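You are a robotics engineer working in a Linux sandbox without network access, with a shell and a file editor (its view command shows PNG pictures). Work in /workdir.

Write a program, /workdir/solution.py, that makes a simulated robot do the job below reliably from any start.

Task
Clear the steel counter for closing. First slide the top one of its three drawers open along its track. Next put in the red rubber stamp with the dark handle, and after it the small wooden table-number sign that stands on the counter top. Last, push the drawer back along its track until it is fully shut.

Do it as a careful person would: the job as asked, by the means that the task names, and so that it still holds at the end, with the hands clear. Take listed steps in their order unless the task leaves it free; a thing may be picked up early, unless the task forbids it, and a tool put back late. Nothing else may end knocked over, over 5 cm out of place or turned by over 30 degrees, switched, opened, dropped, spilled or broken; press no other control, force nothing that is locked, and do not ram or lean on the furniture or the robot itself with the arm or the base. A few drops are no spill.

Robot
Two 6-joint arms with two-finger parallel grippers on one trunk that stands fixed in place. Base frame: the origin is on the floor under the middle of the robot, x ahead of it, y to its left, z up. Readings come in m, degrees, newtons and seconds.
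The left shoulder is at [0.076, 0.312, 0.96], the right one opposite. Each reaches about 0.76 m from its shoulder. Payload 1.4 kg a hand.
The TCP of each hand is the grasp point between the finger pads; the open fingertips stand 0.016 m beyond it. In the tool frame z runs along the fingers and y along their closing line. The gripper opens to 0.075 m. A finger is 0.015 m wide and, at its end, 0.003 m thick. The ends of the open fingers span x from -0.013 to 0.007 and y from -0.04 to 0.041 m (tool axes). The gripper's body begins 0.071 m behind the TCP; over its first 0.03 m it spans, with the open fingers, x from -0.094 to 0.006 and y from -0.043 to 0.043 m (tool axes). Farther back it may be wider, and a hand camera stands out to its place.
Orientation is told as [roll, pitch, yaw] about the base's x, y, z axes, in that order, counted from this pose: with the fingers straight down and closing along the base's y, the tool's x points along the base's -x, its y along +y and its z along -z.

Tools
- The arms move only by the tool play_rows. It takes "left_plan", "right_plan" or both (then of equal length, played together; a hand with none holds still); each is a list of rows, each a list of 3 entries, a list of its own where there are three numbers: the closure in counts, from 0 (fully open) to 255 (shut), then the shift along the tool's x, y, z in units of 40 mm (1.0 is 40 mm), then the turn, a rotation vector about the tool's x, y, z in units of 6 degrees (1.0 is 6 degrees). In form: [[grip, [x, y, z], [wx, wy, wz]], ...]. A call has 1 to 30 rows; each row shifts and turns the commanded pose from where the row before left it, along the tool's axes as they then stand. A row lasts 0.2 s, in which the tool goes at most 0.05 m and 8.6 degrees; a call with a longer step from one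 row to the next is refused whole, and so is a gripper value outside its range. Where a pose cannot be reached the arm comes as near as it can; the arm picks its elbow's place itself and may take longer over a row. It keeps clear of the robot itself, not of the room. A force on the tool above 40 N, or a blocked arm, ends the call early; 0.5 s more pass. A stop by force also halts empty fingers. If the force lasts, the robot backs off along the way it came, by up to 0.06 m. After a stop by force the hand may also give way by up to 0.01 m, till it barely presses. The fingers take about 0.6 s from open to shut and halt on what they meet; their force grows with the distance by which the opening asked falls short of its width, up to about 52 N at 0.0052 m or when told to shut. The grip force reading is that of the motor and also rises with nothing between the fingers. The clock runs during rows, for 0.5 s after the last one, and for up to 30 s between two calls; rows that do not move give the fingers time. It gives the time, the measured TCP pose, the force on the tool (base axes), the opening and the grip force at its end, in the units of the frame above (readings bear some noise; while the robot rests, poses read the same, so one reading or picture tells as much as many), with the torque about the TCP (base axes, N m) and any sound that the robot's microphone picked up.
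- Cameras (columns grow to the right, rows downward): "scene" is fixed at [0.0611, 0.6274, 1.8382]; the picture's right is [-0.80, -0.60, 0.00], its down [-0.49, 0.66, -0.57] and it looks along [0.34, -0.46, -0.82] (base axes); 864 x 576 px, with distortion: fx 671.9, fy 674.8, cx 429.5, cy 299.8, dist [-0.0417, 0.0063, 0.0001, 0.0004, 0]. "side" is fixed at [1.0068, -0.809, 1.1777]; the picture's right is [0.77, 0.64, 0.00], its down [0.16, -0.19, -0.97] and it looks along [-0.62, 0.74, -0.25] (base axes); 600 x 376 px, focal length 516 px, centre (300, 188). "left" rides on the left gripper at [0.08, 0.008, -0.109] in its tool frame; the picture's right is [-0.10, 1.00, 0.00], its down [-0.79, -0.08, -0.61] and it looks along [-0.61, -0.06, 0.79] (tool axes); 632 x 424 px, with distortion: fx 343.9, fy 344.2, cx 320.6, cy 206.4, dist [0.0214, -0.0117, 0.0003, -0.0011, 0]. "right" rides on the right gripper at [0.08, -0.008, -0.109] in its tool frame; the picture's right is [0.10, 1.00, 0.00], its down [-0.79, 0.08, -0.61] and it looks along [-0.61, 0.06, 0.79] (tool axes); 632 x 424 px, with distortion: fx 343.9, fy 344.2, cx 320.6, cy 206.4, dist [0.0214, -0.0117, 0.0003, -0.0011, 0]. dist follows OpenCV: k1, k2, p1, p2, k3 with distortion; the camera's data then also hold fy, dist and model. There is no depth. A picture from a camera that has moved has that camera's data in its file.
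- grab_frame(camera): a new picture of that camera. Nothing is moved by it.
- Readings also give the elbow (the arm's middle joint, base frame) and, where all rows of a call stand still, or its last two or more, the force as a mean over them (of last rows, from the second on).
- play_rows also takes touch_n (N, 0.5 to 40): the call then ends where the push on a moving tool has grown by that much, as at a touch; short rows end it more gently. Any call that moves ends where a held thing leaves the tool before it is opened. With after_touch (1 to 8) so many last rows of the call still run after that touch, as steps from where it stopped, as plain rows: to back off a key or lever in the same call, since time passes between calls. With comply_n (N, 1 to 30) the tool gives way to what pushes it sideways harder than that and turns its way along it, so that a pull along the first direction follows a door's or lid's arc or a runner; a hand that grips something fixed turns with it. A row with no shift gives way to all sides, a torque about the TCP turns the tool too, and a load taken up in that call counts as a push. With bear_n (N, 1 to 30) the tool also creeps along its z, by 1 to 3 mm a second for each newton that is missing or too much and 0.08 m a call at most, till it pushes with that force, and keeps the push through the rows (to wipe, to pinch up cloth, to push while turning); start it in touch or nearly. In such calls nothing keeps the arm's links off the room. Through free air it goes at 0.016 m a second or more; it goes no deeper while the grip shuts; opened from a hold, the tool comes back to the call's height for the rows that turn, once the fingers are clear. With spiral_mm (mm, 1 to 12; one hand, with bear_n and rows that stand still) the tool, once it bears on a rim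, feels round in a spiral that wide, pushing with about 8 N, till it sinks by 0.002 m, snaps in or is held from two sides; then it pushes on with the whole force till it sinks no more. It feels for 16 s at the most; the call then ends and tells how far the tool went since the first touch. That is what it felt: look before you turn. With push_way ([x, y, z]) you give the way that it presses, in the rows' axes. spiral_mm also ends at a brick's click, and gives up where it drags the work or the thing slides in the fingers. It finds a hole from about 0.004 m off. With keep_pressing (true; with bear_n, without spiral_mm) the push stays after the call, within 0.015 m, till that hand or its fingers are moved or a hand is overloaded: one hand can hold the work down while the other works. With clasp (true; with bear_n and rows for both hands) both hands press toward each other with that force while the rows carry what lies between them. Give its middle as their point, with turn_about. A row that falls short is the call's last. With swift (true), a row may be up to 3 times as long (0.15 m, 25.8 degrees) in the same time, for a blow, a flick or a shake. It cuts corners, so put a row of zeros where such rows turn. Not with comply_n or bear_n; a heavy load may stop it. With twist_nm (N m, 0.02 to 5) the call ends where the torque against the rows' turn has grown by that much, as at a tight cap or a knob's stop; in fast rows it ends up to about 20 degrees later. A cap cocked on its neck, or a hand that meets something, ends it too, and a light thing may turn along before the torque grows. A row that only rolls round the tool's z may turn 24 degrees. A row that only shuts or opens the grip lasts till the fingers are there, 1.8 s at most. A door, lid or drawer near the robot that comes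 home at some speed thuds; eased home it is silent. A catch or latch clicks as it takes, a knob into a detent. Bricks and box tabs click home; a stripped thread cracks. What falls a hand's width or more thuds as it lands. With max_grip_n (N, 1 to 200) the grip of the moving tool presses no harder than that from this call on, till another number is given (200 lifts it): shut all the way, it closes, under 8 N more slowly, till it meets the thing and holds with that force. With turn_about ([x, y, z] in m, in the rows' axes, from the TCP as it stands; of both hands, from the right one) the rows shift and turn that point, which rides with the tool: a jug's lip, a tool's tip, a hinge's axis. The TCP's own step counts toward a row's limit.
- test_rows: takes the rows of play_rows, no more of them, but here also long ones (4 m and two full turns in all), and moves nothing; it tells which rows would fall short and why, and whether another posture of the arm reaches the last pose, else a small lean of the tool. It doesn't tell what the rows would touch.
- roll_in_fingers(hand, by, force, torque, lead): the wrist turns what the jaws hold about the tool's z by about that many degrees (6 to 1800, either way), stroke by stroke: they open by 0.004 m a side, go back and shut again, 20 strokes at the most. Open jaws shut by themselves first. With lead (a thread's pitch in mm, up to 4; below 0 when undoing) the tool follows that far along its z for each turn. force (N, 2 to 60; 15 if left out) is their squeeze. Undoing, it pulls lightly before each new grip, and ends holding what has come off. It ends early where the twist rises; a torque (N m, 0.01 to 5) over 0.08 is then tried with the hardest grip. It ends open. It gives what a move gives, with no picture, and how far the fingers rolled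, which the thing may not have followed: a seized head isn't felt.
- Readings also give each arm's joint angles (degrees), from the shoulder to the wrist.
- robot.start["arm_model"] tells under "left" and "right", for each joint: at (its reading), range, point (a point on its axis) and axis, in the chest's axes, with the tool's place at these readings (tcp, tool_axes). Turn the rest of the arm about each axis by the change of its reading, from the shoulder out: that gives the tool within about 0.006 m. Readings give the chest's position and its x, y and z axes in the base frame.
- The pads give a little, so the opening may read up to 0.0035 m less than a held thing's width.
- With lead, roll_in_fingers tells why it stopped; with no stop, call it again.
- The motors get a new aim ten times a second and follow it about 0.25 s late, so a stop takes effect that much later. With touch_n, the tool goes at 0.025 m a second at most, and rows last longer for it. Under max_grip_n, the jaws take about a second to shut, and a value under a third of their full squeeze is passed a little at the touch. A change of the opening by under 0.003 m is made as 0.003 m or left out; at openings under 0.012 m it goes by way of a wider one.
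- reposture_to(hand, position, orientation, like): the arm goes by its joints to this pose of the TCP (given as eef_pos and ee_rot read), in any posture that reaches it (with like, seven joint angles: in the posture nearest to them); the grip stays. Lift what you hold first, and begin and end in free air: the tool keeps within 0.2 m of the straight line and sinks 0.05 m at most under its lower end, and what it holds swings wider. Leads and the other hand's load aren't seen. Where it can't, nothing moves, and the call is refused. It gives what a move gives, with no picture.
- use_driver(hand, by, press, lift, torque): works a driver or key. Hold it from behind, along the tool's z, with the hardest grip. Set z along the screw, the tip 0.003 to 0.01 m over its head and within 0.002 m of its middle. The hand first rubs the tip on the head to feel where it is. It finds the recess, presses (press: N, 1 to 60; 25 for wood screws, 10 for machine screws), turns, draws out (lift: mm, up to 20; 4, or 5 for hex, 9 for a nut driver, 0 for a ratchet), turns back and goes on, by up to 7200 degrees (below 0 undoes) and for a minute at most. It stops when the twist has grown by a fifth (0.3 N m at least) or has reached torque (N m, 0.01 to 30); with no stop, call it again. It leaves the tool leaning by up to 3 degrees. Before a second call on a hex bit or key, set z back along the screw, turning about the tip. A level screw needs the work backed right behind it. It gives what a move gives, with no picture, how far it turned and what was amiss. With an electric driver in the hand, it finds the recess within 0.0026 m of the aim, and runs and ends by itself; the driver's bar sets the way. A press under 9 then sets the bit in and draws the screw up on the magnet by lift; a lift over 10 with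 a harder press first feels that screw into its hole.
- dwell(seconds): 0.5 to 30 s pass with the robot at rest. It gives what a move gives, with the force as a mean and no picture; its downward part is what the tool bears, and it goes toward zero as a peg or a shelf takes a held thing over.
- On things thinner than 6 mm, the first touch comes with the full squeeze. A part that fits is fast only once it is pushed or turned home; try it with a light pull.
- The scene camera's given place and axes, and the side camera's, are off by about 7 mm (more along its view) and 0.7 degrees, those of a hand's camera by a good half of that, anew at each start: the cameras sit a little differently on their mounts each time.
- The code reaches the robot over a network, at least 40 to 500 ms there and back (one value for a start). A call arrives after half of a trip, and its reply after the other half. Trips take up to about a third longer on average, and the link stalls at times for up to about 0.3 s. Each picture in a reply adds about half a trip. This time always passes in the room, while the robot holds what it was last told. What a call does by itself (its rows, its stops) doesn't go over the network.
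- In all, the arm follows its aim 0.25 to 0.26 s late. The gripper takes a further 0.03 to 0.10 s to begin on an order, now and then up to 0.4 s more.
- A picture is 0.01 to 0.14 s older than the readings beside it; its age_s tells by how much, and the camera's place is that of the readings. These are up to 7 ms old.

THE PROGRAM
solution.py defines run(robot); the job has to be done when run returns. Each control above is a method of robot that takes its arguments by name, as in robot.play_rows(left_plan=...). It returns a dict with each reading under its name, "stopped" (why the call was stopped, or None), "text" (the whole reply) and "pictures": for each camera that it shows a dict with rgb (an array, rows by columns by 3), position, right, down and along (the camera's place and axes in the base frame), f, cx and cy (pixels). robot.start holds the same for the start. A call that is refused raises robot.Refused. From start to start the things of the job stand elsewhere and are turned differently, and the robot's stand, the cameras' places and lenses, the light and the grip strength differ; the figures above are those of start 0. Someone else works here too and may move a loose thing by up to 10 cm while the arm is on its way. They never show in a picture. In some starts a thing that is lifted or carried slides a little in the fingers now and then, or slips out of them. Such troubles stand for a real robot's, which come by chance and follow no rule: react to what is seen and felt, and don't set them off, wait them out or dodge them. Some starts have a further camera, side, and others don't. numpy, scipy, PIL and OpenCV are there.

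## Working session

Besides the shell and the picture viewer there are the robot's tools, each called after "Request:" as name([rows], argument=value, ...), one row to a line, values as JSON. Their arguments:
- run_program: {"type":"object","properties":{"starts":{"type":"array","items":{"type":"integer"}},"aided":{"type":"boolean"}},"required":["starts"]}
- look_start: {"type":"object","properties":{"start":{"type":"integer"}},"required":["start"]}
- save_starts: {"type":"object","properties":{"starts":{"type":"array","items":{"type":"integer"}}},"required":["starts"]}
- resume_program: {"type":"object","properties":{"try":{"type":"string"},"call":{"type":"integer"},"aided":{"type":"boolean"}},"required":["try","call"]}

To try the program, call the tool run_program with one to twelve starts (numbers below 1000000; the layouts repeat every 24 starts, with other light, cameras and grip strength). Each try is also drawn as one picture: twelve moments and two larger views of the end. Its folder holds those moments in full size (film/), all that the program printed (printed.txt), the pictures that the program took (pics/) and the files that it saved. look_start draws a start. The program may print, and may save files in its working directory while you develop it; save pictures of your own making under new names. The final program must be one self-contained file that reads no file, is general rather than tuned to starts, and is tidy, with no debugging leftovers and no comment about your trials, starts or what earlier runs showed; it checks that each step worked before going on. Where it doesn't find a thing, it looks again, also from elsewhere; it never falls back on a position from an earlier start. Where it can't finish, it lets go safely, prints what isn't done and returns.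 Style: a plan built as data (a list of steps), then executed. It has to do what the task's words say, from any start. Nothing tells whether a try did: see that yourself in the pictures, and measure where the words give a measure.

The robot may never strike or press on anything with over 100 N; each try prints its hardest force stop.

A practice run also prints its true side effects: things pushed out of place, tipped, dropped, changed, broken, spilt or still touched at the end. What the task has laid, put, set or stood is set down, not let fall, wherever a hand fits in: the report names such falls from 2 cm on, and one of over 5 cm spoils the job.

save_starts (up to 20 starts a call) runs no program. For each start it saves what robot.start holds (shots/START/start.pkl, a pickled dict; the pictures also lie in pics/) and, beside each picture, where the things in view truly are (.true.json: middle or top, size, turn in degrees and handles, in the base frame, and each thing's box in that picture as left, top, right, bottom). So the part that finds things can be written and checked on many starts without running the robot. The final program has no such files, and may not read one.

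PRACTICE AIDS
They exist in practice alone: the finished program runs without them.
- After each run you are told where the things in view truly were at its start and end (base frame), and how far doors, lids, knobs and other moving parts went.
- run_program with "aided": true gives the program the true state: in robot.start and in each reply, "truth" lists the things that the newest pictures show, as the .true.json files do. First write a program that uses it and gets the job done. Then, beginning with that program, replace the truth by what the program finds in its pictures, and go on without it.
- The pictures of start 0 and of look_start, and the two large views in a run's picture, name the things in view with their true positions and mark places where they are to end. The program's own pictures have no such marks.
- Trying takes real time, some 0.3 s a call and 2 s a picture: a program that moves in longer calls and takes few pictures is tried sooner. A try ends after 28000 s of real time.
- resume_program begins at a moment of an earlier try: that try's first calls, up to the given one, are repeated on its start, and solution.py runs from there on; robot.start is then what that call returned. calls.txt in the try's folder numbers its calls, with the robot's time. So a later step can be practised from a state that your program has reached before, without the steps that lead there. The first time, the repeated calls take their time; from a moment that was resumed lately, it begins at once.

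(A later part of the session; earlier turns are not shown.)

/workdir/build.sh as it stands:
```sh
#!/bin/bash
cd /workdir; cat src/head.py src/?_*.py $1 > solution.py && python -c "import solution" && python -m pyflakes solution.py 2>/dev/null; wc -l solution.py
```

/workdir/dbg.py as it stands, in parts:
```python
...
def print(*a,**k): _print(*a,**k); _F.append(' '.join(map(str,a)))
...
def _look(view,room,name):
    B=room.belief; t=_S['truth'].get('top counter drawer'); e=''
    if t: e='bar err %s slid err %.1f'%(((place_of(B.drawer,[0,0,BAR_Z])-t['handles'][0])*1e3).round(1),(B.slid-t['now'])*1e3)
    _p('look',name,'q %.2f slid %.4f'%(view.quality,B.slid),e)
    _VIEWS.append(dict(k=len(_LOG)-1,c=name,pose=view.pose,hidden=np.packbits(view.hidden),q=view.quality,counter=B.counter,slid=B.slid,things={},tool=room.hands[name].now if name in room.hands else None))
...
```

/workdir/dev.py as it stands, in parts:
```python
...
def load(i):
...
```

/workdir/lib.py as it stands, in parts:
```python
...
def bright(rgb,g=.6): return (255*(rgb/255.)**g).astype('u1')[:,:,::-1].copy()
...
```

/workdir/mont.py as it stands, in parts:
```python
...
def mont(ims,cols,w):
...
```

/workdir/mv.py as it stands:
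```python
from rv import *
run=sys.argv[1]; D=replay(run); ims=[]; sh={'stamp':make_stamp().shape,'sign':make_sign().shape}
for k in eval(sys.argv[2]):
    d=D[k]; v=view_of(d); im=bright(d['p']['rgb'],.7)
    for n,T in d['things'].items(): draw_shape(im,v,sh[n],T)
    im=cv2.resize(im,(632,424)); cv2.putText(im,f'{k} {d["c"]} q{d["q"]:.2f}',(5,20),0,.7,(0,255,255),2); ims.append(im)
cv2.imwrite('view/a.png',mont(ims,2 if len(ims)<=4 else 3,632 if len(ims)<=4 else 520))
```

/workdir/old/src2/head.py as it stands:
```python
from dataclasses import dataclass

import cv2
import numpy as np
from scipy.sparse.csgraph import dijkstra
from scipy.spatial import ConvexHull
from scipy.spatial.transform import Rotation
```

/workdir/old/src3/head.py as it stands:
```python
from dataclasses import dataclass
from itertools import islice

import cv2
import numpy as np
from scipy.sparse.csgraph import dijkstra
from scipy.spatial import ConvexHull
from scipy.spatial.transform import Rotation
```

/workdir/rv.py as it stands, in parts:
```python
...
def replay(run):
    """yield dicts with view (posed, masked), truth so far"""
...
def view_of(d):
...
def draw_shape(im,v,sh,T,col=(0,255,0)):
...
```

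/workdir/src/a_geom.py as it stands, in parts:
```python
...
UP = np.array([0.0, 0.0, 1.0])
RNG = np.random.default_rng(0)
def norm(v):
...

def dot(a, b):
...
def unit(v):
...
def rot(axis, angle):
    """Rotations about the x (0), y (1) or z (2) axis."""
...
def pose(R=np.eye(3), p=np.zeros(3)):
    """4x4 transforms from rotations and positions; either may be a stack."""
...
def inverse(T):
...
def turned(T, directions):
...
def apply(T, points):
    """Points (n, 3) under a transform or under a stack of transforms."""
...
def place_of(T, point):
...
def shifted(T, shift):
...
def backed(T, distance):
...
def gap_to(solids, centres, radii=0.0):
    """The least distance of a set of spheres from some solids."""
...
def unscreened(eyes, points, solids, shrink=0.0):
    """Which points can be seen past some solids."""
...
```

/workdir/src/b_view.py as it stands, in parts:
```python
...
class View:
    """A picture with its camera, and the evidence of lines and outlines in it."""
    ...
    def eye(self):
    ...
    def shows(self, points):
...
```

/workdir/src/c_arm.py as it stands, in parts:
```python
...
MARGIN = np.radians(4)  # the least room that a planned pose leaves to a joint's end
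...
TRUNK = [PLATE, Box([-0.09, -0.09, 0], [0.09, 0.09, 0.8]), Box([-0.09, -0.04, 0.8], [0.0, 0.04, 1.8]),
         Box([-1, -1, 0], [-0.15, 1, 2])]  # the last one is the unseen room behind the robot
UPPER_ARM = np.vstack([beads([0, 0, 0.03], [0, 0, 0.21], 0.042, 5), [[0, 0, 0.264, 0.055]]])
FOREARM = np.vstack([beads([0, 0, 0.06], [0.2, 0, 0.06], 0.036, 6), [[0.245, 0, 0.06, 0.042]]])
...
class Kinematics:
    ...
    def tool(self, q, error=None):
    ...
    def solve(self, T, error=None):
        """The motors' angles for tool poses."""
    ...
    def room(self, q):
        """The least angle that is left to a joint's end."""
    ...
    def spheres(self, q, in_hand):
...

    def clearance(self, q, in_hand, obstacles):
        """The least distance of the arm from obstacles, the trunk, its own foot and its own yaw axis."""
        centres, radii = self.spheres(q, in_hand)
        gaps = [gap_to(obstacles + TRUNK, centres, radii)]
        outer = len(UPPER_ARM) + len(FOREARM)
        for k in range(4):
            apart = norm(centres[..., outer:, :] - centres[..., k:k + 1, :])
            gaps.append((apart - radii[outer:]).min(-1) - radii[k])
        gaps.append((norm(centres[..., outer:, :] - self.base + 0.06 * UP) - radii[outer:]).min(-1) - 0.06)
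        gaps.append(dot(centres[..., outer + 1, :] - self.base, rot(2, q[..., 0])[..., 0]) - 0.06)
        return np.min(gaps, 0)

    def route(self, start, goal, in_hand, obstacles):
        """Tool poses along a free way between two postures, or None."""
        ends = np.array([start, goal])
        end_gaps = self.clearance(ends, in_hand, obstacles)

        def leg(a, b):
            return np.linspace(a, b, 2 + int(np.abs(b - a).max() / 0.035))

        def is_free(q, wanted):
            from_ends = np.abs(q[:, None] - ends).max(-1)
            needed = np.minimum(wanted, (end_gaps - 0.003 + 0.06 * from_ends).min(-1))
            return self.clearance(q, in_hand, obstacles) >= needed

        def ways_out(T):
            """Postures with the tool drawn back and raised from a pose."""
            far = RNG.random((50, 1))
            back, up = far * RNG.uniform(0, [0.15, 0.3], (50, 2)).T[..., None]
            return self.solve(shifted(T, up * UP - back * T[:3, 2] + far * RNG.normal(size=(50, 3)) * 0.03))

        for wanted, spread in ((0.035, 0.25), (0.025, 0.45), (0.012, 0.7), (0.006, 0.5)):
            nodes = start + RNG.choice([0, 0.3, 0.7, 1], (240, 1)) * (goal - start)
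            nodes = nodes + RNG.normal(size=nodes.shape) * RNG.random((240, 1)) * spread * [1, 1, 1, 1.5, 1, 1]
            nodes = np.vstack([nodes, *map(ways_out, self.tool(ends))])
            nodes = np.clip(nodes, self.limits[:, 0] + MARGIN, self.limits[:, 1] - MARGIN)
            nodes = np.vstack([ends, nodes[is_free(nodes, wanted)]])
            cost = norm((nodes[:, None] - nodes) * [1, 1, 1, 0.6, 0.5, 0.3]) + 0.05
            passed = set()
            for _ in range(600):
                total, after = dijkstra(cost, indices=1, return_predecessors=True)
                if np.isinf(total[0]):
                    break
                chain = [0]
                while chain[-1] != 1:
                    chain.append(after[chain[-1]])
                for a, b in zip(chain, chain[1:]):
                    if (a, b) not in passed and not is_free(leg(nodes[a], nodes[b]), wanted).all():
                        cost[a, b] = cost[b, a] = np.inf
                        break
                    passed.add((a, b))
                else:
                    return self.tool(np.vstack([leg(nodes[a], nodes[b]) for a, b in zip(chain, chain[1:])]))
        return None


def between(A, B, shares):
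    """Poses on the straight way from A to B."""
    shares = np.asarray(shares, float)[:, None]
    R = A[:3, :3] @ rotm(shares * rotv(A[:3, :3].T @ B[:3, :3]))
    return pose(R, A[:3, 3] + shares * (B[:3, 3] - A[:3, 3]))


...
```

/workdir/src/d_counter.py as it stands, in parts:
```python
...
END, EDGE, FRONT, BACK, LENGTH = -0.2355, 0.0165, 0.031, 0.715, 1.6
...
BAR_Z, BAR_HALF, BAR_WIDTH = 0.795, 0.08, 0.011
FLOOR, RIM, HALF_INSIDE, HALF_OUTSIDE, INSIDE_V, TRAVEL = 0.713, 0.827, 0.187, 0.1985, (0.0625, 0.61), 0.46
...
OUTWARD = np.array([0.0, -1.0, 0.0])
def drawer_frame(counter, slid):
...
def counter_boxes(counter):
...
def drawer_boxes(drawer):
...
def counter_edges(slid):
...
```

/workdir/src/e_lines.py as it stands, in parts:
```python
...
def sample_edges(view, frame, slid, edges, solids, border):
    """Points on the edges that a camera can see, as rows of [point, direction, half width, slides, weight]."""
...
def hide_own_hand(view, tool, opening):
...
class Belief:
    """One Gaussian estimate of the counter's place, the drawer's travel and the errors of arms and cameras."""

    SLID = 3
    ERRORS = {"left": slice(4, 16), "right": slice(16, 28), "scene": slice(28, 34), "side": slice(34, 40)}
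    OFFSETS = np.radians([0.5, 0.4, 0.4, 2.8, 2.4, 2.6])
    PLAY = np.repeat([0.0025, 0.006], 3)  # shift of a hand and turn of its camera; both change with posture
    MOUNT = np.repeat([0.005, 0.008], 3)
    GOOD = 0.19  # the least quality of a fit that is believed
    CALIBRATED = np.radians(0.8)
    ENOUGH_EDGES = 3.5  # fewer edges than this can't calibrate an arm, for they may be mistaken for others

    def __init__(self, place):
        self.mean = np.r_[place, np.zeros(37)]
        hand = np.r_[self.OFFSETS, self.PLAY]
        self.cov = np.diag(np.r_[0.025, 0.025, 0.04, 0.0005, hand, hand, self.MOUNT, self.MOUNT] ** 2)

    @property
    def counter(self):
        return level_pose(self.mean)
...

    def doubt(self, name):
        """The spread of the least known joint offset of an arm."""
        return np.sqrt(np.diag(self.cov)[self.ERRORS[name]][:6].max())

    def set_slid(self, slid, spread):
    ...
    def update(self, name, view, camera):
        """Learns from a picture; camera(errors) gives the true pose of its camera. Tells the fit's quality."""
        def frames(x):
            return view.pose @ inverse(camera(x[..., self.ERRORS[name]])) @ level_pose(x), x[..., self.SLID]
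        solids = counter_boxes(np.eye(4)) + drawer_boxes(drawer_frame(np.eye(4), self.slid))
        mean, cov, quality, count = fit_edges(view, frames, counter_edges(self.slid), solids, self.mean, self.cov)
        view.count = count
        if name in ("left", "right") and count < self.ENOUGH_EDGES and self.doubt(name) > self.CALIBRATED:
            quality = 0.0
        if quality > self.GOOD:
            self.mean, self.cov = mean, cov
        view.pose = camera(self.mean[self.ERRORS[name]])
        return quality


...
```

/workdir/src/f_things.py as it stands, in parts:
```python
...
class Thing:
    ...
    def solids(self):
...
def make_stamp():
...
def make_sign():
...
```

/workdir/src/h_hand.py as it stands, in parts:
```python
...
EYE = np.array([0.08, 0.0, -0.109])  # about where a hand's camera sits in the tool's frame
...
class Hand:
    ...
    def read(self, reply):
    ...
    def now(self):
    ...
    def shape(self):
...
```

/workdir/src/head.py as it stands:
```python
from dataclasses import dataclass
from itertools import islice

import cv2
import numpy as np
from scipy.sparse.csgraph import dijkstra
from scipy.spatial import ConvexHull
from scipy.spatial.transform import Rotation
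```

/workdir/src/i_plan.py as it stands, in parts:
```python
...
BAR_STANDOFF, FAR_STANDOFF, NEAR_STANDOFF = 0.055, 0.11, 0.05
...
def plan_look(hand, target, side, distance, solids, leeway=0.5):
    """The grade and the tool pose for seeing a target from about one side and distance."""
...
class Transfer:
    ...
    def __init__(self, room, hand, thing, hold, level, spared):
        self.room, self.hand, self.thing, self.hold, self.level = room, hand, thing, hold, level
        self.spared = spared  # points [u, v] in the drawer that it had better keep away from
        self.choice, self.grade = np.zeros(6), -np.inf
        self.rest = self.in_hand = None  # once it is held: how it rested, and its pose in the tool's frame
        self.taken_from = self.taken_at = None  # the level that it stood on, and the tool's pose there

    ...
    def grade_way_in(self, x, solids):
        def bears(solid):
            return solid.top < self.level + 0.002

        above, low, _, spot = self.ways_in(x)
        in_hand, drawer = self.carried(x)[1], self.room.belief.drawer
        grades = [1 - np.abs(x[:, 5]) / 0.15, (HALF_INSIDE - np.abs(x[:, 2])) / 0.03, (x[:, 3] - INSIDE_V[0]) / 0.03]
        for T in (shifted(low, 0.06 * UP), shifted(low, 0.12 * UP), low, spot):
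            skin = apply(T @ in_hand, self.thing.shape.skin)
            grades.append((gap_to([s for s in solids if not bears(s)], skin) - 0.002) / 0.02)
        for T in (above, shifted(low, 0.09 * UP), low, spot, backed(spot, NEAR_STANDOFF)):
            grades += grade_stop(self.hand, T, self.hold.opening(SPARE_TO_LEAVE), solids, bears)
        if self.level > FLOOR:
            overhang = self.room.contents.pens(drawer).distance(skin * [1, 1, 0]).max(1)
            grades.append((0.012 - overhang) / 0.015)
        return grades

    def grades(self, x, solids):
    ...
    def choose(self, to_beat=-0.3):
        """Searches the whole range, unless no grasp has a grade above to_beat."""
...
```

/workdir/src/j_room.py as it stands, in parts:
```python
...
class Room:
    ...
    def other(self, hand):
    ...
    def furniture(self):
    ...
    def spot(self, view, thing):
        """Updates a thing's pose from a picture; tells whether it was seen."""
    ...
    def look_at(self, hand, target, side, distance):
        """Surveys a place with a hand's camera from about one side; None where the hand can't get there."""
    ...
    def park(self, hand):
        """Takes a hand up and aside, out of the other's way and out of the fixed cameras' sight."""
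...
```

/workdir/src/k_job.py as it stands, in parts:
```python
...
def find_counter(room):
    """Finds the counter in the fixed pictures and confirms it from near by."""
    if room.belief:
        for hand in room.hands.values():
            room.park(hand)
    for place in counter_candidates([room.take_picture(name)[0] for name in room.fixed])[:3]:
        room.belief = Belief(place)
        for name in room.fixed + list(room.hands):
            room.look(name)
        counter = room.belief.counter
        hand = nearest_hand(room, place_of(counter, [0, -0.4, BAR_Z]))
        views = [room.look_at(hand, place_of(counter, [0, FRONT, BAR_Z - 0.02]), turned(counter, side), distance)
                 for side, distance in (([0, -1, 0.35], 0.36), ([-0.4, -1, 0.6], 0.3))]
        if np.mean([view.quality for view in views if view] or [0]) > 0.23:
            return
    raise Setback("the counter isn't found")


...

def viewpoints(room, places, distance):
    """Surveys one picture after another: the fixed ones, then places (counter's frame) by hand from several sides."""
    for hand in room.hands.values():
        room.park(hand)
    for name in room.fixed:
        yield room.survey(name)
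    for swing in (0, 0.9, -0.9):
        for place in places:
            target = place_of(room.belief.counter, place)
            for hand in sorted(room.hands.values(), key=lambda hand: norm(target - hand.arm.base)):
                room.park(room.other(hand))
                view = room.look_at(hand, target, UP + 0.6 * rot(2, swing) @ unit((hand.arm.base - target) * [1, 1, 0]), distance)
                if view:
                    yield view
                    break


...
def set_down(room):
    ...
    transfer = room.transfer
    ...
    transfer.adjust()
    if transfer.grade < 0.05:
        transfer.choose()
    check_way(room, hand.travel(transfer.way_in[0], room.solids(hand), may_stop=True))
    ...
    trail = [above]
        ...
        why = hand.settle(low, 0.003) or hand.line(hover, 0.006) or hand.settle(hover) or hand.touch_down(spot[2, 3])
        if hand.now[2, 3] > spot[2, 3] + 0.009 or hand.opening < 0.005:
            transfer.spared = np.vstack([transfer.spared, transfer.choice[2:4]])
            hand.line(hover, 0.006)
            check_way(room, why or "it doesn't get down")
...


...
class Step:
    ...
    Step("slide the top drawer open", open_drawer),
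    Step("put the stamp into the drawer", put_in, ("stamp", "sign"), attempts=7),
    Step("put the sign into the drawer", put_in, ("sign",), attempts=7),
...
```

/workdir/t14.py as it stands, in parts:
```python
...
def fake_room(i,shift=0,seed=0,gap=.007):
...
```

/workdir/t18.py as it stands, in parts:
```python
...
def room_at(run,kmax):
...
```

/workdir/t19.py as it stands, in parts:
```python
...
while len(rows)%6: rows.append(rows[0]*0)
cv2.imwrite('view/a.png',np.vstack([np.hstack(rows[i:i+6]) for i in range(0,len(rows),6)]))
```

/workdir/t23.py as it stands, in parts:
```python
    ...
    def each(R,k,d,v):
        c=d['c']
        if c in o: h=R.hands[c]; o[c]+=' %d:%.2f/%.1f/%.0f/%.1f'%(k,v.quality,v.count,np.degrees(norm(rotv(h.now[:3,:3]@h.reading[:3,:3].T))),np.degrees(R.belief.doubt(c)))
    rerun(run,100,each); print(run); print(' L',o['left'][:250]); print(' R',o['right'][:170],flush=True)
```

```bash
cd /workdir && cp -r src old/src4 && python - <<'E'
import re
p='src/c_arm.py'; s=open(p).read()
a=s.index('    def route(self'); b=s.index('def between(')
new='''    def route(self, start, goal, in_hand, obstacles):
        """Tool poses along a free way between two postures, or None. A random tree grows from each end."""
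        ends = np.array([start, goal])
        end_gaps, end_poses = self.clearance(ends, in_hand, obstacles), self.tool(ends)

        def leg(a, b):
            return np.linspace(a, b, 2 + int(np.abs(b - a).max() / 0.035))

        def free_part(a, b):
            """The last free posture on the way from a to b, or None where all of the way is free."""
            q = leg(a, b)
            from_ends = np.abs(q[:, None] - ends).max(-1)
            needed = np.minimum(wanted, (end_gaps - 0.003 + 0.06 * from_ends).min(-1))
            blocked = self.clearance(q, in_hand, obstacles) < needed
            return q[max(0, np.argmax(blocked) - 2)] if blocked.any() else None

        def grow(tree, target):
            branch = min(tree, key=lambda branch: norm(branch[-1] - target))
            stop = free_part(branch[-1], target)
            tree.append(branch + [target if stop is None else stop])
            return stop is None

        def somewhere(T, spread):
            """A posture near the direct way, or one with the tool drawn back and raised from a pose."""
            aside = RNG.normal(size=6) * RNG.random() * spread
            out = RNG.uniform(0, 0.3) * UP - RNG.uniform(0, 0.15) * T[:3, 2] + 0.1 * aside[:3]
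            q = start + RNG.random() * (goal - start) + aside if RNG.random() < 0.6 else self.solve(shifted(T, out))
            return np.clip(q, self.limits[:, 0] + MARGIN, self.limits[:, 1] - MARGIN)

        def shortened(nodes):
            """Cuts the corners of a way, from its last posture to its first."""
            nodes, way = np.vstack([leg(a, b)[:-1:4] for a, b in zip(nodes, nodes[1:])] + nodes[-1:]), []
            while len(nodes) > 1:
                k = next((k for k, q in enumerate(nodes[:-2]) if free_part(q, nodes[-1]) is None), len(nodes) - 2)
                nodes, way = nodes[:k + 1], [leg(nodes[k], nodes[-1])] + way
            return np.vstack(way)

        for wanted in (0.035, 0.022, 0.012, 0.006):
            trees, ways = ([[start]], [[goal]]), []
            if free_part(start, goal) is None:
                return self.tool(leg(start, goal))
            for k in range(200):
                grow(trees[k % 2], somewhere(end_poses[k % 2], 0.3 + k / 200))
                if grow(trees[1 - k % 2], trees[k % 2][-1][-1]):
                    ways.append(shortened(trees[0][-1] + trees[1][-1][::-1]))
                if len(ways) == 3:
                    break
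            if ways:
                return self.tool(min(ways, key=len))
        return None


'''
open(p,'w').write(s[:a]+new+s[b:])
p='src/head.py'; s=open(p).read().replace('from scipy.sparse.csgraph import dijkstra\n',''); open(p,'w').write(s)
E
cat > t24.py <<'E'
from t18 import *
for run,k,name in [('008_start3',91,'left'),('008_start4',81,'left'),('008_start5',70,'left'),('008_start9',99,'left'),('008_start6',61,'left'),('008_start8',66,'left'),('008_start13',74,'left')]:
    R=room_at(run,k); D=replay(run); h=R.hands[name]; h.posture=h.arm.solve(D[k]['tool']); S=R.solids(h)
    o=''
    for i in range(5):
        t=time.time(); w=h.arm.route(h.posture,h.parked,h.shape(),S)
        if w is None: o+=' NONE %.1fs'%(time.time()-t); continue
        g=h.arm.clearance(h.arm.solve(w),h.shape(),S)
        o+=' | n%d len %.2f gap %.0f %.1fs'%(len(w),norm(np.diff(w[:,:3,3],axis=0)).sum(),g.min()*1e3,time.time()-t)
    print(run,'gap %.0f'%(1e3*h.arm.clearance(h.posture,h.shape(),S)),o,flush=True)
E
export OMP_NUM_THREADS=1; python t24.py
```

```text
008_start3 gap -38  | n71 len 0.86 gap -38 0.4s | n80 len 0.92 gap -38 0.3s | n79 len 0.97 gap -38 0.5s | n62 len 1.09 gap -38 0.4s | n64 len 1.11 gap -38 0.6s
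008_start4 gap 14  | n81 len 1.37 gap 14 0.3s | n95 len 1.57 gap 14 0.5s | n87 len 1.03 gap 14 1.0s | n88 len 1.09 gap 14 0.2s | n87 len 1.06 gap 13 0.4s
008_start5 gap 8  | n74 len 0.95 gap 8 0.3s | n90 len 0.96 gap 8 0.2s | n71 len 1.10 gap 8 0.4s | n79 len 1.05 gap 8 0.4s | n75 len 0.99 gap 8 0.5s
008_start9 gap -17  | n88 len 1.01 gap -18 1.4s | n85 len 0.84 gap -17 0.9s | n110 len 1.10 gap -17 1.2s | n97 len 0.96 gap -17 3.6s NONE 5.2s
008_start6 gap -33  | n78 len 0.92 gap -33 0.4s | n85 len 0.91 gap -33 0.4s | n80 len 0.94 gap -33 0.4s | n59 len 0.84 gap -33 0.2s | n78 len 1.40 gap -33 0.9s
008_start8 gap 11  | n83 len 1.04 gap 11 0.4s | n96 len 1.03 gap 11 0.4s | n86 len 1.11 gap 11 0.4s | n84 len 1.07 gap 11 1.0s | n82 len 1.05 gap 11 0.6s
008_start13 gap 3  | n83 len 1.09 gap 3 0.4s | n82 len 1.09 gap 3 0.4s | n84 len 1.25 gap 3 0.4s | n94 len 1.35 gap 2 0.6s | n83 len 1.09 gap 3 0.1s
```

```bash
cd /workdir && python - <<'E'
p='src/c_arm.py'; s=open(p).read()
a=s.index('    def clearance(self'); b=s.index('    def route(self')
s=s[:a]+'''    def gaps(self, q, in_hand, obstacles):
        """The arm's distances from each obstacle, the trunk, its upper arm, its own foot and its own yaw axis."""
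        centres, radii = self.spheres(q, in_hand)
        gaps = [gap_to([solid], centres, radii) for solid in obstacles + TRUNK]
        outer = len(UPPER_ARM) + len(FOREARM)
        for k in range(4):
            apart = norm(centres[..., outer:, :] - centres[..., k:k + 1, :])
            gaps.append((apart - radii[outer:]).min(-1) - radii[k])
        gaps.append((norm(centres[..., outer:, :] - self.base + 0.06 * UP) - radii[outer:]).min(-1) - 0.06)
        gaps.append(dot(centres[..., outer + 1, :] - self.base, rot(2, q[..., 0])[..., 0]) - 0.06)
        return np.array(gaps)

    def clearance(self, q, in_hand, obstacles):
        return self.gaps(q, in_hand, obstacles).min(0)

'''+s[b:]
s=s.replace('''        end_gaps, end_poses = self.clearance(ends, in_hand, obstacles), self.tool(ends)
''','''        end_gaps, end_poses = self.gaps(ends, in_hand, obstacles), self.tool(ends)
        end_gaps = np.minimum(end_gaps, np.maximum(end_gaps.min(0), 0.007)) - 0.003
''')
s=s.replace('''            needed = np.minimum(wanted, (end_gaps - 0.003 + 0.06 * from_ends).min(-1))
            blocked = self.clearance(q, in_hand, obstacles) < needed
''','''            needed = np.minimum(wanted, (end_gaps[:, None] + widening * from_ends).min(-1))
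            blocked = (self.gaps(q, in_hand, obstacles) < needed).any(0)
''')
s=s.replace("for wanted in (0.035, 0.022, 0.012, 0.006):","for wanted, widening in ((0.035, 0.06), (0.025, 0.03), (0.015, 0.012), (0.005, 0.0)):")
open(p,'w').write(s)
E
export OMP_NUM_THREADS=1; python t24.py; python mv.py 008_start9 '[81,89,99]' 2>&1 | tail -1; grep -n "look left" runs/008_start9/dbg.txt | tail -5
```

```text
008_start3 gap -38  | n62 len 1.08 gap -38 0.8s | n73 len 1.18 gap -38 0.5s | n75 len 1.18 gap -38 0.5s | n88 len 0.90 gap -38 0.2s | n81 len 0.90 gap -38 0.6s
008_start4 gap 14  | n101 len 1.08 gap 14 0.5s | n85 len 1.08 gap 14 0.6s | n101 len 1.04 gap 14 0.4s | n89 len 1.22 gap 14 0.7s | n75 len 1.31 gap 14 1.0s
008_start5 gap 8  | n72 len 0.87 gap 8 0.6s | n80 len 1.00 gap 8 0.7s | n77 len 0.95 gap 8 0.5s | n83 len 1.03 gap 8 0.3s | n85 len 0.97 gap 8 0.3s
008_start9 gap -17  | n101 len 1.04 gap -20 5.3s | n90 len 1.49 gap -17 4.5s NONE 5.6s | n109 len 1.84 gap -20 5.8s | n96 len 1.00 gap -20 5.9s
008_start6 gap -33  | n79 len 1.22 gap -33 2.6s | n83 len 1.09 gap -33 1.9s | n87 len 0.94 gap -33 2.3s | n83 len 1.31 gap -34 1.9s | n78 len 0.86 gap -33 2.0s
008_start8 gap 11  | n82 len 1.07 gap 11 0.9s | n73 len 0.90 gap 11 0.7s | n82 len 0.98 gap 11 1.0s | n89 len 1.11 gap 11 0.7s | n94 len 1.03 gap 11 0.3s
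008_start13 gap 3  | n78 len 1.09 gap 3 0.4s | n87 len 1.10 gap 3 0.5s | n83 len 1.06 gap 3 0.5s | n84 len 1.11 gap 3 0.4s | n75 len 1.09 gap 3 0.6s
KeyError: 81
66:[75 182s] look left q 0.36 slid 0.3923 bar err [1.  2.2 0. ] slid err 0.6
72:[82 194s] look left q 0.39 slid 0.3923 bar err [1.  2.1 0. ] slid err 0.6
75:[84 198s] look left q 0.32 slid 0.3925 bar err [0.8 1.9 0. ] slid err 0.8
78:[87 204s] look left q 0.38 slid 0.3925 bar err [0.7 2.  0. ] slid err 0.8
82:[99 222s] look left q 0.14 slid 0.3925 bar err [0.7 2.  0. ] slid err 0.8
```

```bash
cd /workdir && export OMP_NUM_THREADS=1; cat > mv2.py <<'E'
from rv import *
ims=[]; sh={'stamp':make_stamp().shape,'sign':make_sign().shape}
for run,k in eval(sys.argv[1]):
    d=replay(run)[k]; v=view_of(d); im=bright(d['p']['rgb'],.7)
    for n,T in d['things'].items(): draw_shape(im,v,sh[n],T)
    im=cv2.resize(im,(632,424)); cv2.putText(im,f'{run} {k} {d["c"]} q{d["q"]:.2f}',(5,20),0,.7,(0,255,255),2); ims.append(im)
cv2.imwrite('view/a.png',mont(ims,2 if len(ims)<=4 else 3,632 if len(ims)<=4 else 520))
E
python mv2.py "[('008_start3',91),('008_start9',99),('008_start6',61),('008_start4',81)]"
```

```text
(no output)
```

View /workdir/view/a.png

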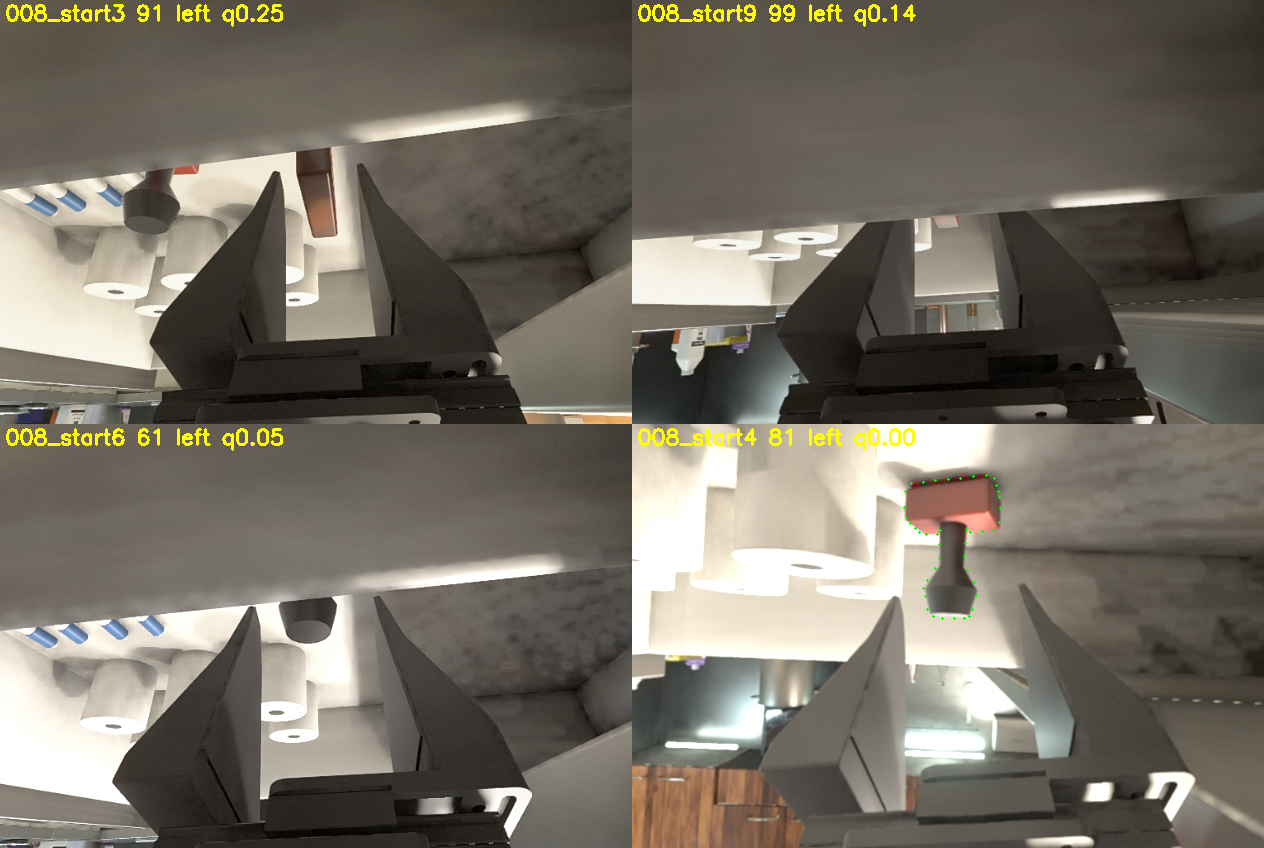

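```bash
cd /workdir && export OMP_NUM_THREADS=1; timeout 500 python t23.py 008_start7 008_start3 007_start10 007_start16 007_start11
```

```text
008_start7
 L  5:0.00/0.3/0/2.8 67:0.00/0.6/0/2.8 69:0.00/2.1/0/2.8 73:0.00/0.3/0/2.8 75:0.00/2.0/0/2.8 80:0.00/1.3/0/2.8 87:0.00/1.3/0/2.8 89:0.00/1.9/0/2.8 91:0.00/0.0/0/2.8 99:0.00/0.0/0/2.8
 R  6:0.32/4.8/4/0.7 8:0.31/5.4/3/0.6 10:0.30/5.1/3/0.6 14:0.25/4.0/2/0.6 24:0.23/1.9/2/0.6 27:0.45/2.2/3/0.5 30:0.39/1.5/3/0.5 36:0.34/1.8/3/0.5 39:0.30/2.7/3/0.5 42:0.29/2
008_start3
 L  5:0.00/0.9/0/2.8 33:0.00/1.2/0/2.8 36:0.00/2.8/0/2.8 39:0.00/2.2/0/2.8 46:0.00/2.3/0/2.8 48:0.35/3.6/2/0.6 51:0.38/1.1/2/0.6 60:0.12/0.1/2/0.6 67:0.36/1.2/3/0.5 70:0.35/2.8/2/0.5 73:0.35/2.0/2/0.5 77:0.35/1.8/2/0.5 79:0.33/2.5/2/0.5 81:0.27/0.9/2/0.
 R  6:0.36/4.0/2/0.7 8:0.31/5.0/2/0.6 10:0.34/6.1/2/0.6 14:0.28/4.0/1/0.6 24:0.20/2.0/1/0.5 27:0.46/1.9/2/0.5 29:0.38/3.7/1/0.5
007_start10
 L  5:0.00/0.0/0/2.8 34:0.00/1.7/0/2.8 37:0.00/2.1/0/2.8 40:0.00/2.0/0/2.8 47:0.00/2.1/0/2.8 49:0.00/2.9/0/2.8 52:0.00/0.2/0/2.8 60:0.00/0.1/0/2.8 65:0.00/1.7/0/2.8 68:0.00/2.5/0/2.8 71:0.00/1.5/0/2.8 75:0.00/1.7/0/2.8 77:0.00/2.5/0/2.8 81:0.00/0.7/0/2.
 R  6:0.30/5.2/2/0.7 8:0.34/3.7/2/0.6 10:0.33/4.9/2/0.6 14:0.30/3.9/1/0.5 25:0.31/3.5/1/0.5 28:0.33/2.0/2/0.5 30:0.33/1.2/1/0.5 96:0.33/3.3/1/0.4
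007_start16
 L  5:0.00/0.0/0/2.8
 R  6:0.30/6.0/2/0.7 8:0.32/5.9/2/0.6 10:0.29/6.2/2/0.6 14:0.30/3.8/2/0.6 24:0.31/4.2/2/0.6 27:0.33/3.5/2/0.5 29:0.37/2.5/2/0.5 34:0.34/1.8/2/0.5 37:0.26/0.4/2/0.5 42:0.22/0
007_start11
 L  5:0.00/0.0/0/2.8 36:0.00/1.5/0/2.8 39:0.00/1.6/0/2.8 42:0.00/1.5/0/2.8 47:0.00/1.3/0/2.8 49:0.00/2.3/0/2.8 52:0.00/0.9/0/2.8 64:0.00/0.3/0/2.8 69:0.00/1.1/0/2.8 72:0.35/3.7/3/0.7 75:0.33/3.4/3/0.6 79:0.30/3.0/2/0.6 81:0.33/2.3/2/0.6 84:0.35/1.0/1/0.
 R  6:0.37/3.7/7/0.7 8:0.32/4.7/8/0.6 10:0.31/5.1/7/0.6 14:0.27/4.1/7/0.5 25:0.28/1.8/8/0.5 28:0.38/2.9/8/0.5 31:0.37/1.6/7/0.5
```

```bash
cd /workdir && export OMP_NUM_THREADS=1; cat > t25.py <<'E'
from t14 import *
def count(R,h,T,v0):
    v=v0; v.pose=T@mount; B=R.belief
    solids = counter_boxes(np.eye(4)) + drawer_boxes(drawer_frame(np.eye(4), B.slid))
    d=sample_edges(v,B.counter,B.slid,counter_edges(B.slid),solids,0)
    P=apply(B.counter,d[:,:3]+B.slid*d[:,7:8]*OUTWARD); return (d[:,8]*v.shows(P)).sum()/3
C=[((0,FRONT,BAR_Z-.02),'d',(0,-1,.35),.36),((0,FRONT,BAR_Z-.02),'d',(-.6,-1,.8),.34),
   ((-.1,0.1,RIM),'d',(-.5,0,1),.42),((-.1,0.1,RIM),'d',(-.3,.6,1),.42),((-.1,0.05,RIM),'d',(-1,.3,.7),.4),
   ((-.15,-.05,RIM),'c',(-.3,0,1),.42),((-.15,-.05,RIM),'c',(-.6,-.6,1),.4),((-.15,0,RIM),'c',(-.5,-1,.7),.36),((-.1,0,RIM),'c',(0,-1,.7),.36)]
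for i in (0,2,12,11,10,14,16):
    R=fake_room(i); s,th=load(i)
    for n,h in R.hands.items():
        v=View(s['pictures'][n]); mount=inverse(h.reading)@v.pose; hide_own_hand(v,h.reading,.075); o=''
        for p,f,side,dist in C:
            F=R.belief.drawer if f=='d' else R.belief.counter
            g,T=plan_look(h,place_of(F,p),unit(turned(F,side)),dist,R.solids(h))
            o+=' %5.2f/%.1f'%(g,count(R,h,T,v)) if g>0 else '     -    '
        print('%2d %s'%(i,n[0]),o,flush=True)
E
python t25.py
```

```text
 0 l      -         -      0.78/8.0  0.91/3.7  0.90/6.0  0.88/3.2  0.71/7.3  0.55/6.0  0.35/5.2
 0 r   0.63/10.9  0.87/12.3  0.93/5.8  0.75/4.2  0.92/8.2  0.87/5.4  0.94/7.9  0.94/6.2  0.92/5.1
 2 l      -         -      0.83/7.1  0.92/3.1  0.91/7.1  0.90/4.0  0.81/7.5  0.67/6.2  0.44/6.3
 2 r   0.67/13.5  0.88/12.2  0.93/7.2  0.72/3.8  0.93/8.8  0.82/3.7  0.93/7.1  0.94/6.3  0.92/5.0
12 l      -      0.37/7.1  0.87/7.4  0.93/3.3  0.91/7.4  0.90/4.0  0.80/7.3  0.65/6.4  0.50/5.2
12 r   0.74/13.0  0.89/13.2  0.93/8.2  0.67/3.4  0.92/8.2  0.80/6.7  0.92/7.8  0.93/6.5  0.93/5.0
11 l      -      0.44/10.0  0.91/6.7  0.92/3.1  0.92/6.6  0.92/4.0  0.87/7.7  0.76/7.5  0.56/6.2
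11 r   0.79/11.1  0.89/12.5  0.93/7.0  0.61/4.9  0.92/9.2  0.76/4.1  0.92/7.6  0.93/4.7  0.92/5.5
10 l   0.28/12.6  0.74/11.2  0.92/7.0  0.89/4.1  0.92/7.5  0.91/6.2  0.92/9.7  0.90/6.8  0.79/6.2
10 r   0.85/12.4  0.77/11.0  0.67/6.0  0.35/1.9  0.36/6.1  0.65/8.9  0.90/9.9  0.91/6.6  0.93/5.5
14 l      -      0.29/7.4  0.91/7.0  0.91/3.8  0.92/6.9  0.92/3.8  0.88/9.5  0.89/6.3  0.65/7.2
14 r   0.82/11.0  0.84/12.0  0.73/6.8  0.45/3.4  0.54/4.7  0.72/5.7  0.92/10.0  0.92/5.4  0.94/5.1
16 l      -         -      0.91/7.9  0.89/5.7  0.92/8.5  0.90/4.6  0.85/10.6  0.70/9.2  0.40/7.3
16 r   0.75/10.4  0.89/11.4  0.72/5.6  0.51/4.5  0.62/6.6  0.76/5.8  0.83/9.5  0.80/11.4  0.93/5.5
```

```bash
cd /workdir && python - <<'E'
p='src/e_lines.py'; s=open(p).read()
s=s.replace('''    CALIBRATED = np.radians(0.8)
    ENOUGH_EDGES = 3.5  # fewer edges than this can't calibrate an arm, for they may be mistaken for others
''','')
s=s.replace('''self.MOUNT, self.MOUNT] ** 2)
''','''self.MOUNT, self.MOUNT] ** 2)
        self.enough_edges = 3.5  # fewer edges than this can't calibrate an arm: they may be mistaken for others
''')
s=s.replace('''    def doubt(self, name):
        """The spread of the least known joint offset of an arm."""
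        return np.sqrt(np.diag(self.cov)[self.ERRORS[name]][:6].max())
''','''    def is_calibrated(self, name):
        return np.diag(self.cov)[self.ERRORS[name]].max() < np.radians(0.8) ** 2
''')
s=s.replace('''        if name in ("left", "right") and count < self.ENOUGH_EDGES and self.doubt(name) > self.CALIBRATED:
''','''        if count < self.enough_edges and not self.is_calibrated(name):
''')
open(p,'w').write(s)

p='src/k_job.py'; s=open(p).read()
s=s.replace("if np.mean([view.quality for view in views if view] or [0]) > 0.23:","if np.mean([view.quality for view in views if view and view.quality] or [0]) > 0.23:")
s=s.replace('''def viewpoints(room''','''def calibrate_arms(room):
    """Has each hand look at the open drawer, which shows many edges, till the errors of its arm are known."""
    belief = room.belief
    for hand in room.hands.values():
        for share, side in ((0.15, [-0.6, -0.6, 1]), (0.8, [-1, 0.3, 0.7]), (0.7, [-0.5, 0, 1])) * 2:
            if not belief.is_calibrated(hand.name):
                room.park(room.other(hand))
                target = place_of(belief.counter, [-0.13, -share * belief.slid, RIM])
                room.look_at(hand, target, turned(belief.counter, side), 0.4)
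                belief.enough_edges *= 0.85


def viewpoints(room''')
s=s.replace('''    Step("put the stamp into''','''    Step("calibrate the arms", calibrate_arms),
    Step("put the stamp into''')
s=s.replace('''        if hand.now[2, 3] > spot[2, 3] + 0.009 or hand.opening < 0.005:
            transfer.spared = np.vstack([transfer.spared, transfer.choice[2:4]])
''','''        if hand.now[2, 3] > spot[2, 3] + min(0.009 + 0.005 * transfer.misses, 0.018) or hand.opening < 0.005:
            transfer.spared = np.vstack([transfer.spared, transfer.choice[2:4]])
            transfer.misses += 1
''')
s=s.replace("    if transfer.grade < 0.05:\n        transfer.choose()","    if transfer.grade < 0.05 or transfer.misses:\n        transfer.choose()")
open(p,'w').write(s)

p='src/i_plan.py'; s=open(p).read()
s=s.replace('''        self.choice, self.grade = np.zeros(6), -np.inf
''','''        self.choice, self.grade = np.zeros(6), -np.inf
        self.misses = 0  # how often the thing hasn't got down to its spot
''')
s=s.replace('''        if self.level > FLOOR:
            overhang''','''        eyes = apply(backed(spot, NEAR_STANDOFF), [EYE])
        grades.append(0.6 + 0.5 * unscreened(eyes, skin[:, ::6], self.room.furniture()).mean(-1))
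        if self.level > FLOOR:
            overhang''')
open(p,'w').write(s)
E
sed -i 's/np.degrees(R.belief.doubt(c))/R.belief.is_calibrated(c)/' t23.py
sed -i "s/_p('look',name,'q %.2f slid %.4f'%(view.quality,B.slid),e)/_p('look',name,'q %.2f n %.1f slid %.4f'%(view.quality,view.count,B.slid),e)/" dbg.py
export OMP_NUM_THREADS=1; python t14.py 0 '[0,3,7,10,14,16]'; ./build.sh dbg.py
```

```text
 0 slid 0.400  7.3s l h0 g 0.85 tilt -22 spot (-116,333) tuck  0 | stamp l h0 g 0.66 tilt -43 spot ( -40,224) tuck  2 | sign l h0 g 0.85 tilt -22 spot (-116,328) tuck  0
 3 slid 0.400  7.2s l h0 g 0.85 tilt -20 spot (-117,334) tuck  4 | stamp l h0 g 0.64 tilt -44 spot ( -36,227) tuck  8 | sign l h0 g 0.85 tilt -20 spot (-119,323) tuck  0
 7 slid 0.400 10.4s l h1 g 0.45 tilt -22 spot (-120,320) tuck  0 | stamp l h0 g 0.57 tilt -47 spot ( -47,222) tuck 21 | sign l h1 g 0.45 tilt -22 spot (-120,324) tuck  0
10 slid 0.306 12.0s l h0 g 0.84 tilt -34 spot ( -64,239) tuck  2 | stamp l h0 g 0.31 tilt -33 spot (-114,252) tuck 40 | sign l h0 g 0.62 tilt -32 spot ( -47,234) tuck  3
14 slid 0.306  8.7s l h0 g 0.66 tilt -25 spot (-119,239) tuck  0 | stamp r h0 g 0.58 tilt -28 spot ( -50,219) tuck  0 | sign l h0 g 0.66 tilt -23 spot (-132,241) tuck  0
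16 slid 0.206 26.3s PEN r h0 g 0.20 tilt -35 spot (-110,143) tuck  1 | stamp r h0 g 0.30 tilt -37 spot ( 159,128) tuck  0 | sign PEN r h0 g 0.20 tilt -34 spot (-110,135) tuck  1
1908 solution.py
```

```bash
cd /workdir && grep -n "calibrate_arms\|misses\|enough_edges\|widening" solution.py | head -20 && python -c "import solution" && echo ok
```

```text
457:            needed = np.minimum(wanted, (end_gaps[:, None] + widening * from_ends).min(-1))
482:        for wanted, widening in ((0.035, 0.06), (0.025, 0.03), (0.015, 0.012), (0.005, 0.0)):
706:        self.enough_edges = 3.5  # fewer edges than this can't calibrate an arm: they may be mistaken for others
742:        if count < self.enough_edges and not self.is_calibrated(name):
1236:        self.misses = 0  # how often the thing hasn't got down to its spot
1581:def calibrate_arms(room):
1590:                belief.enough_edges *= 0.85
1699:    if transfer.grade < 0.05 or transfer.misses:
1709:        if hand.now[2, 3] > spot[2, 3] + min(0.009 + 0.005 * transfer.misses, 0.018) or hand.opening < 0.005:
1711:            transfer.misses += 1
1806:    Step("calibrate the arms", calibrate_arms),
ok
```

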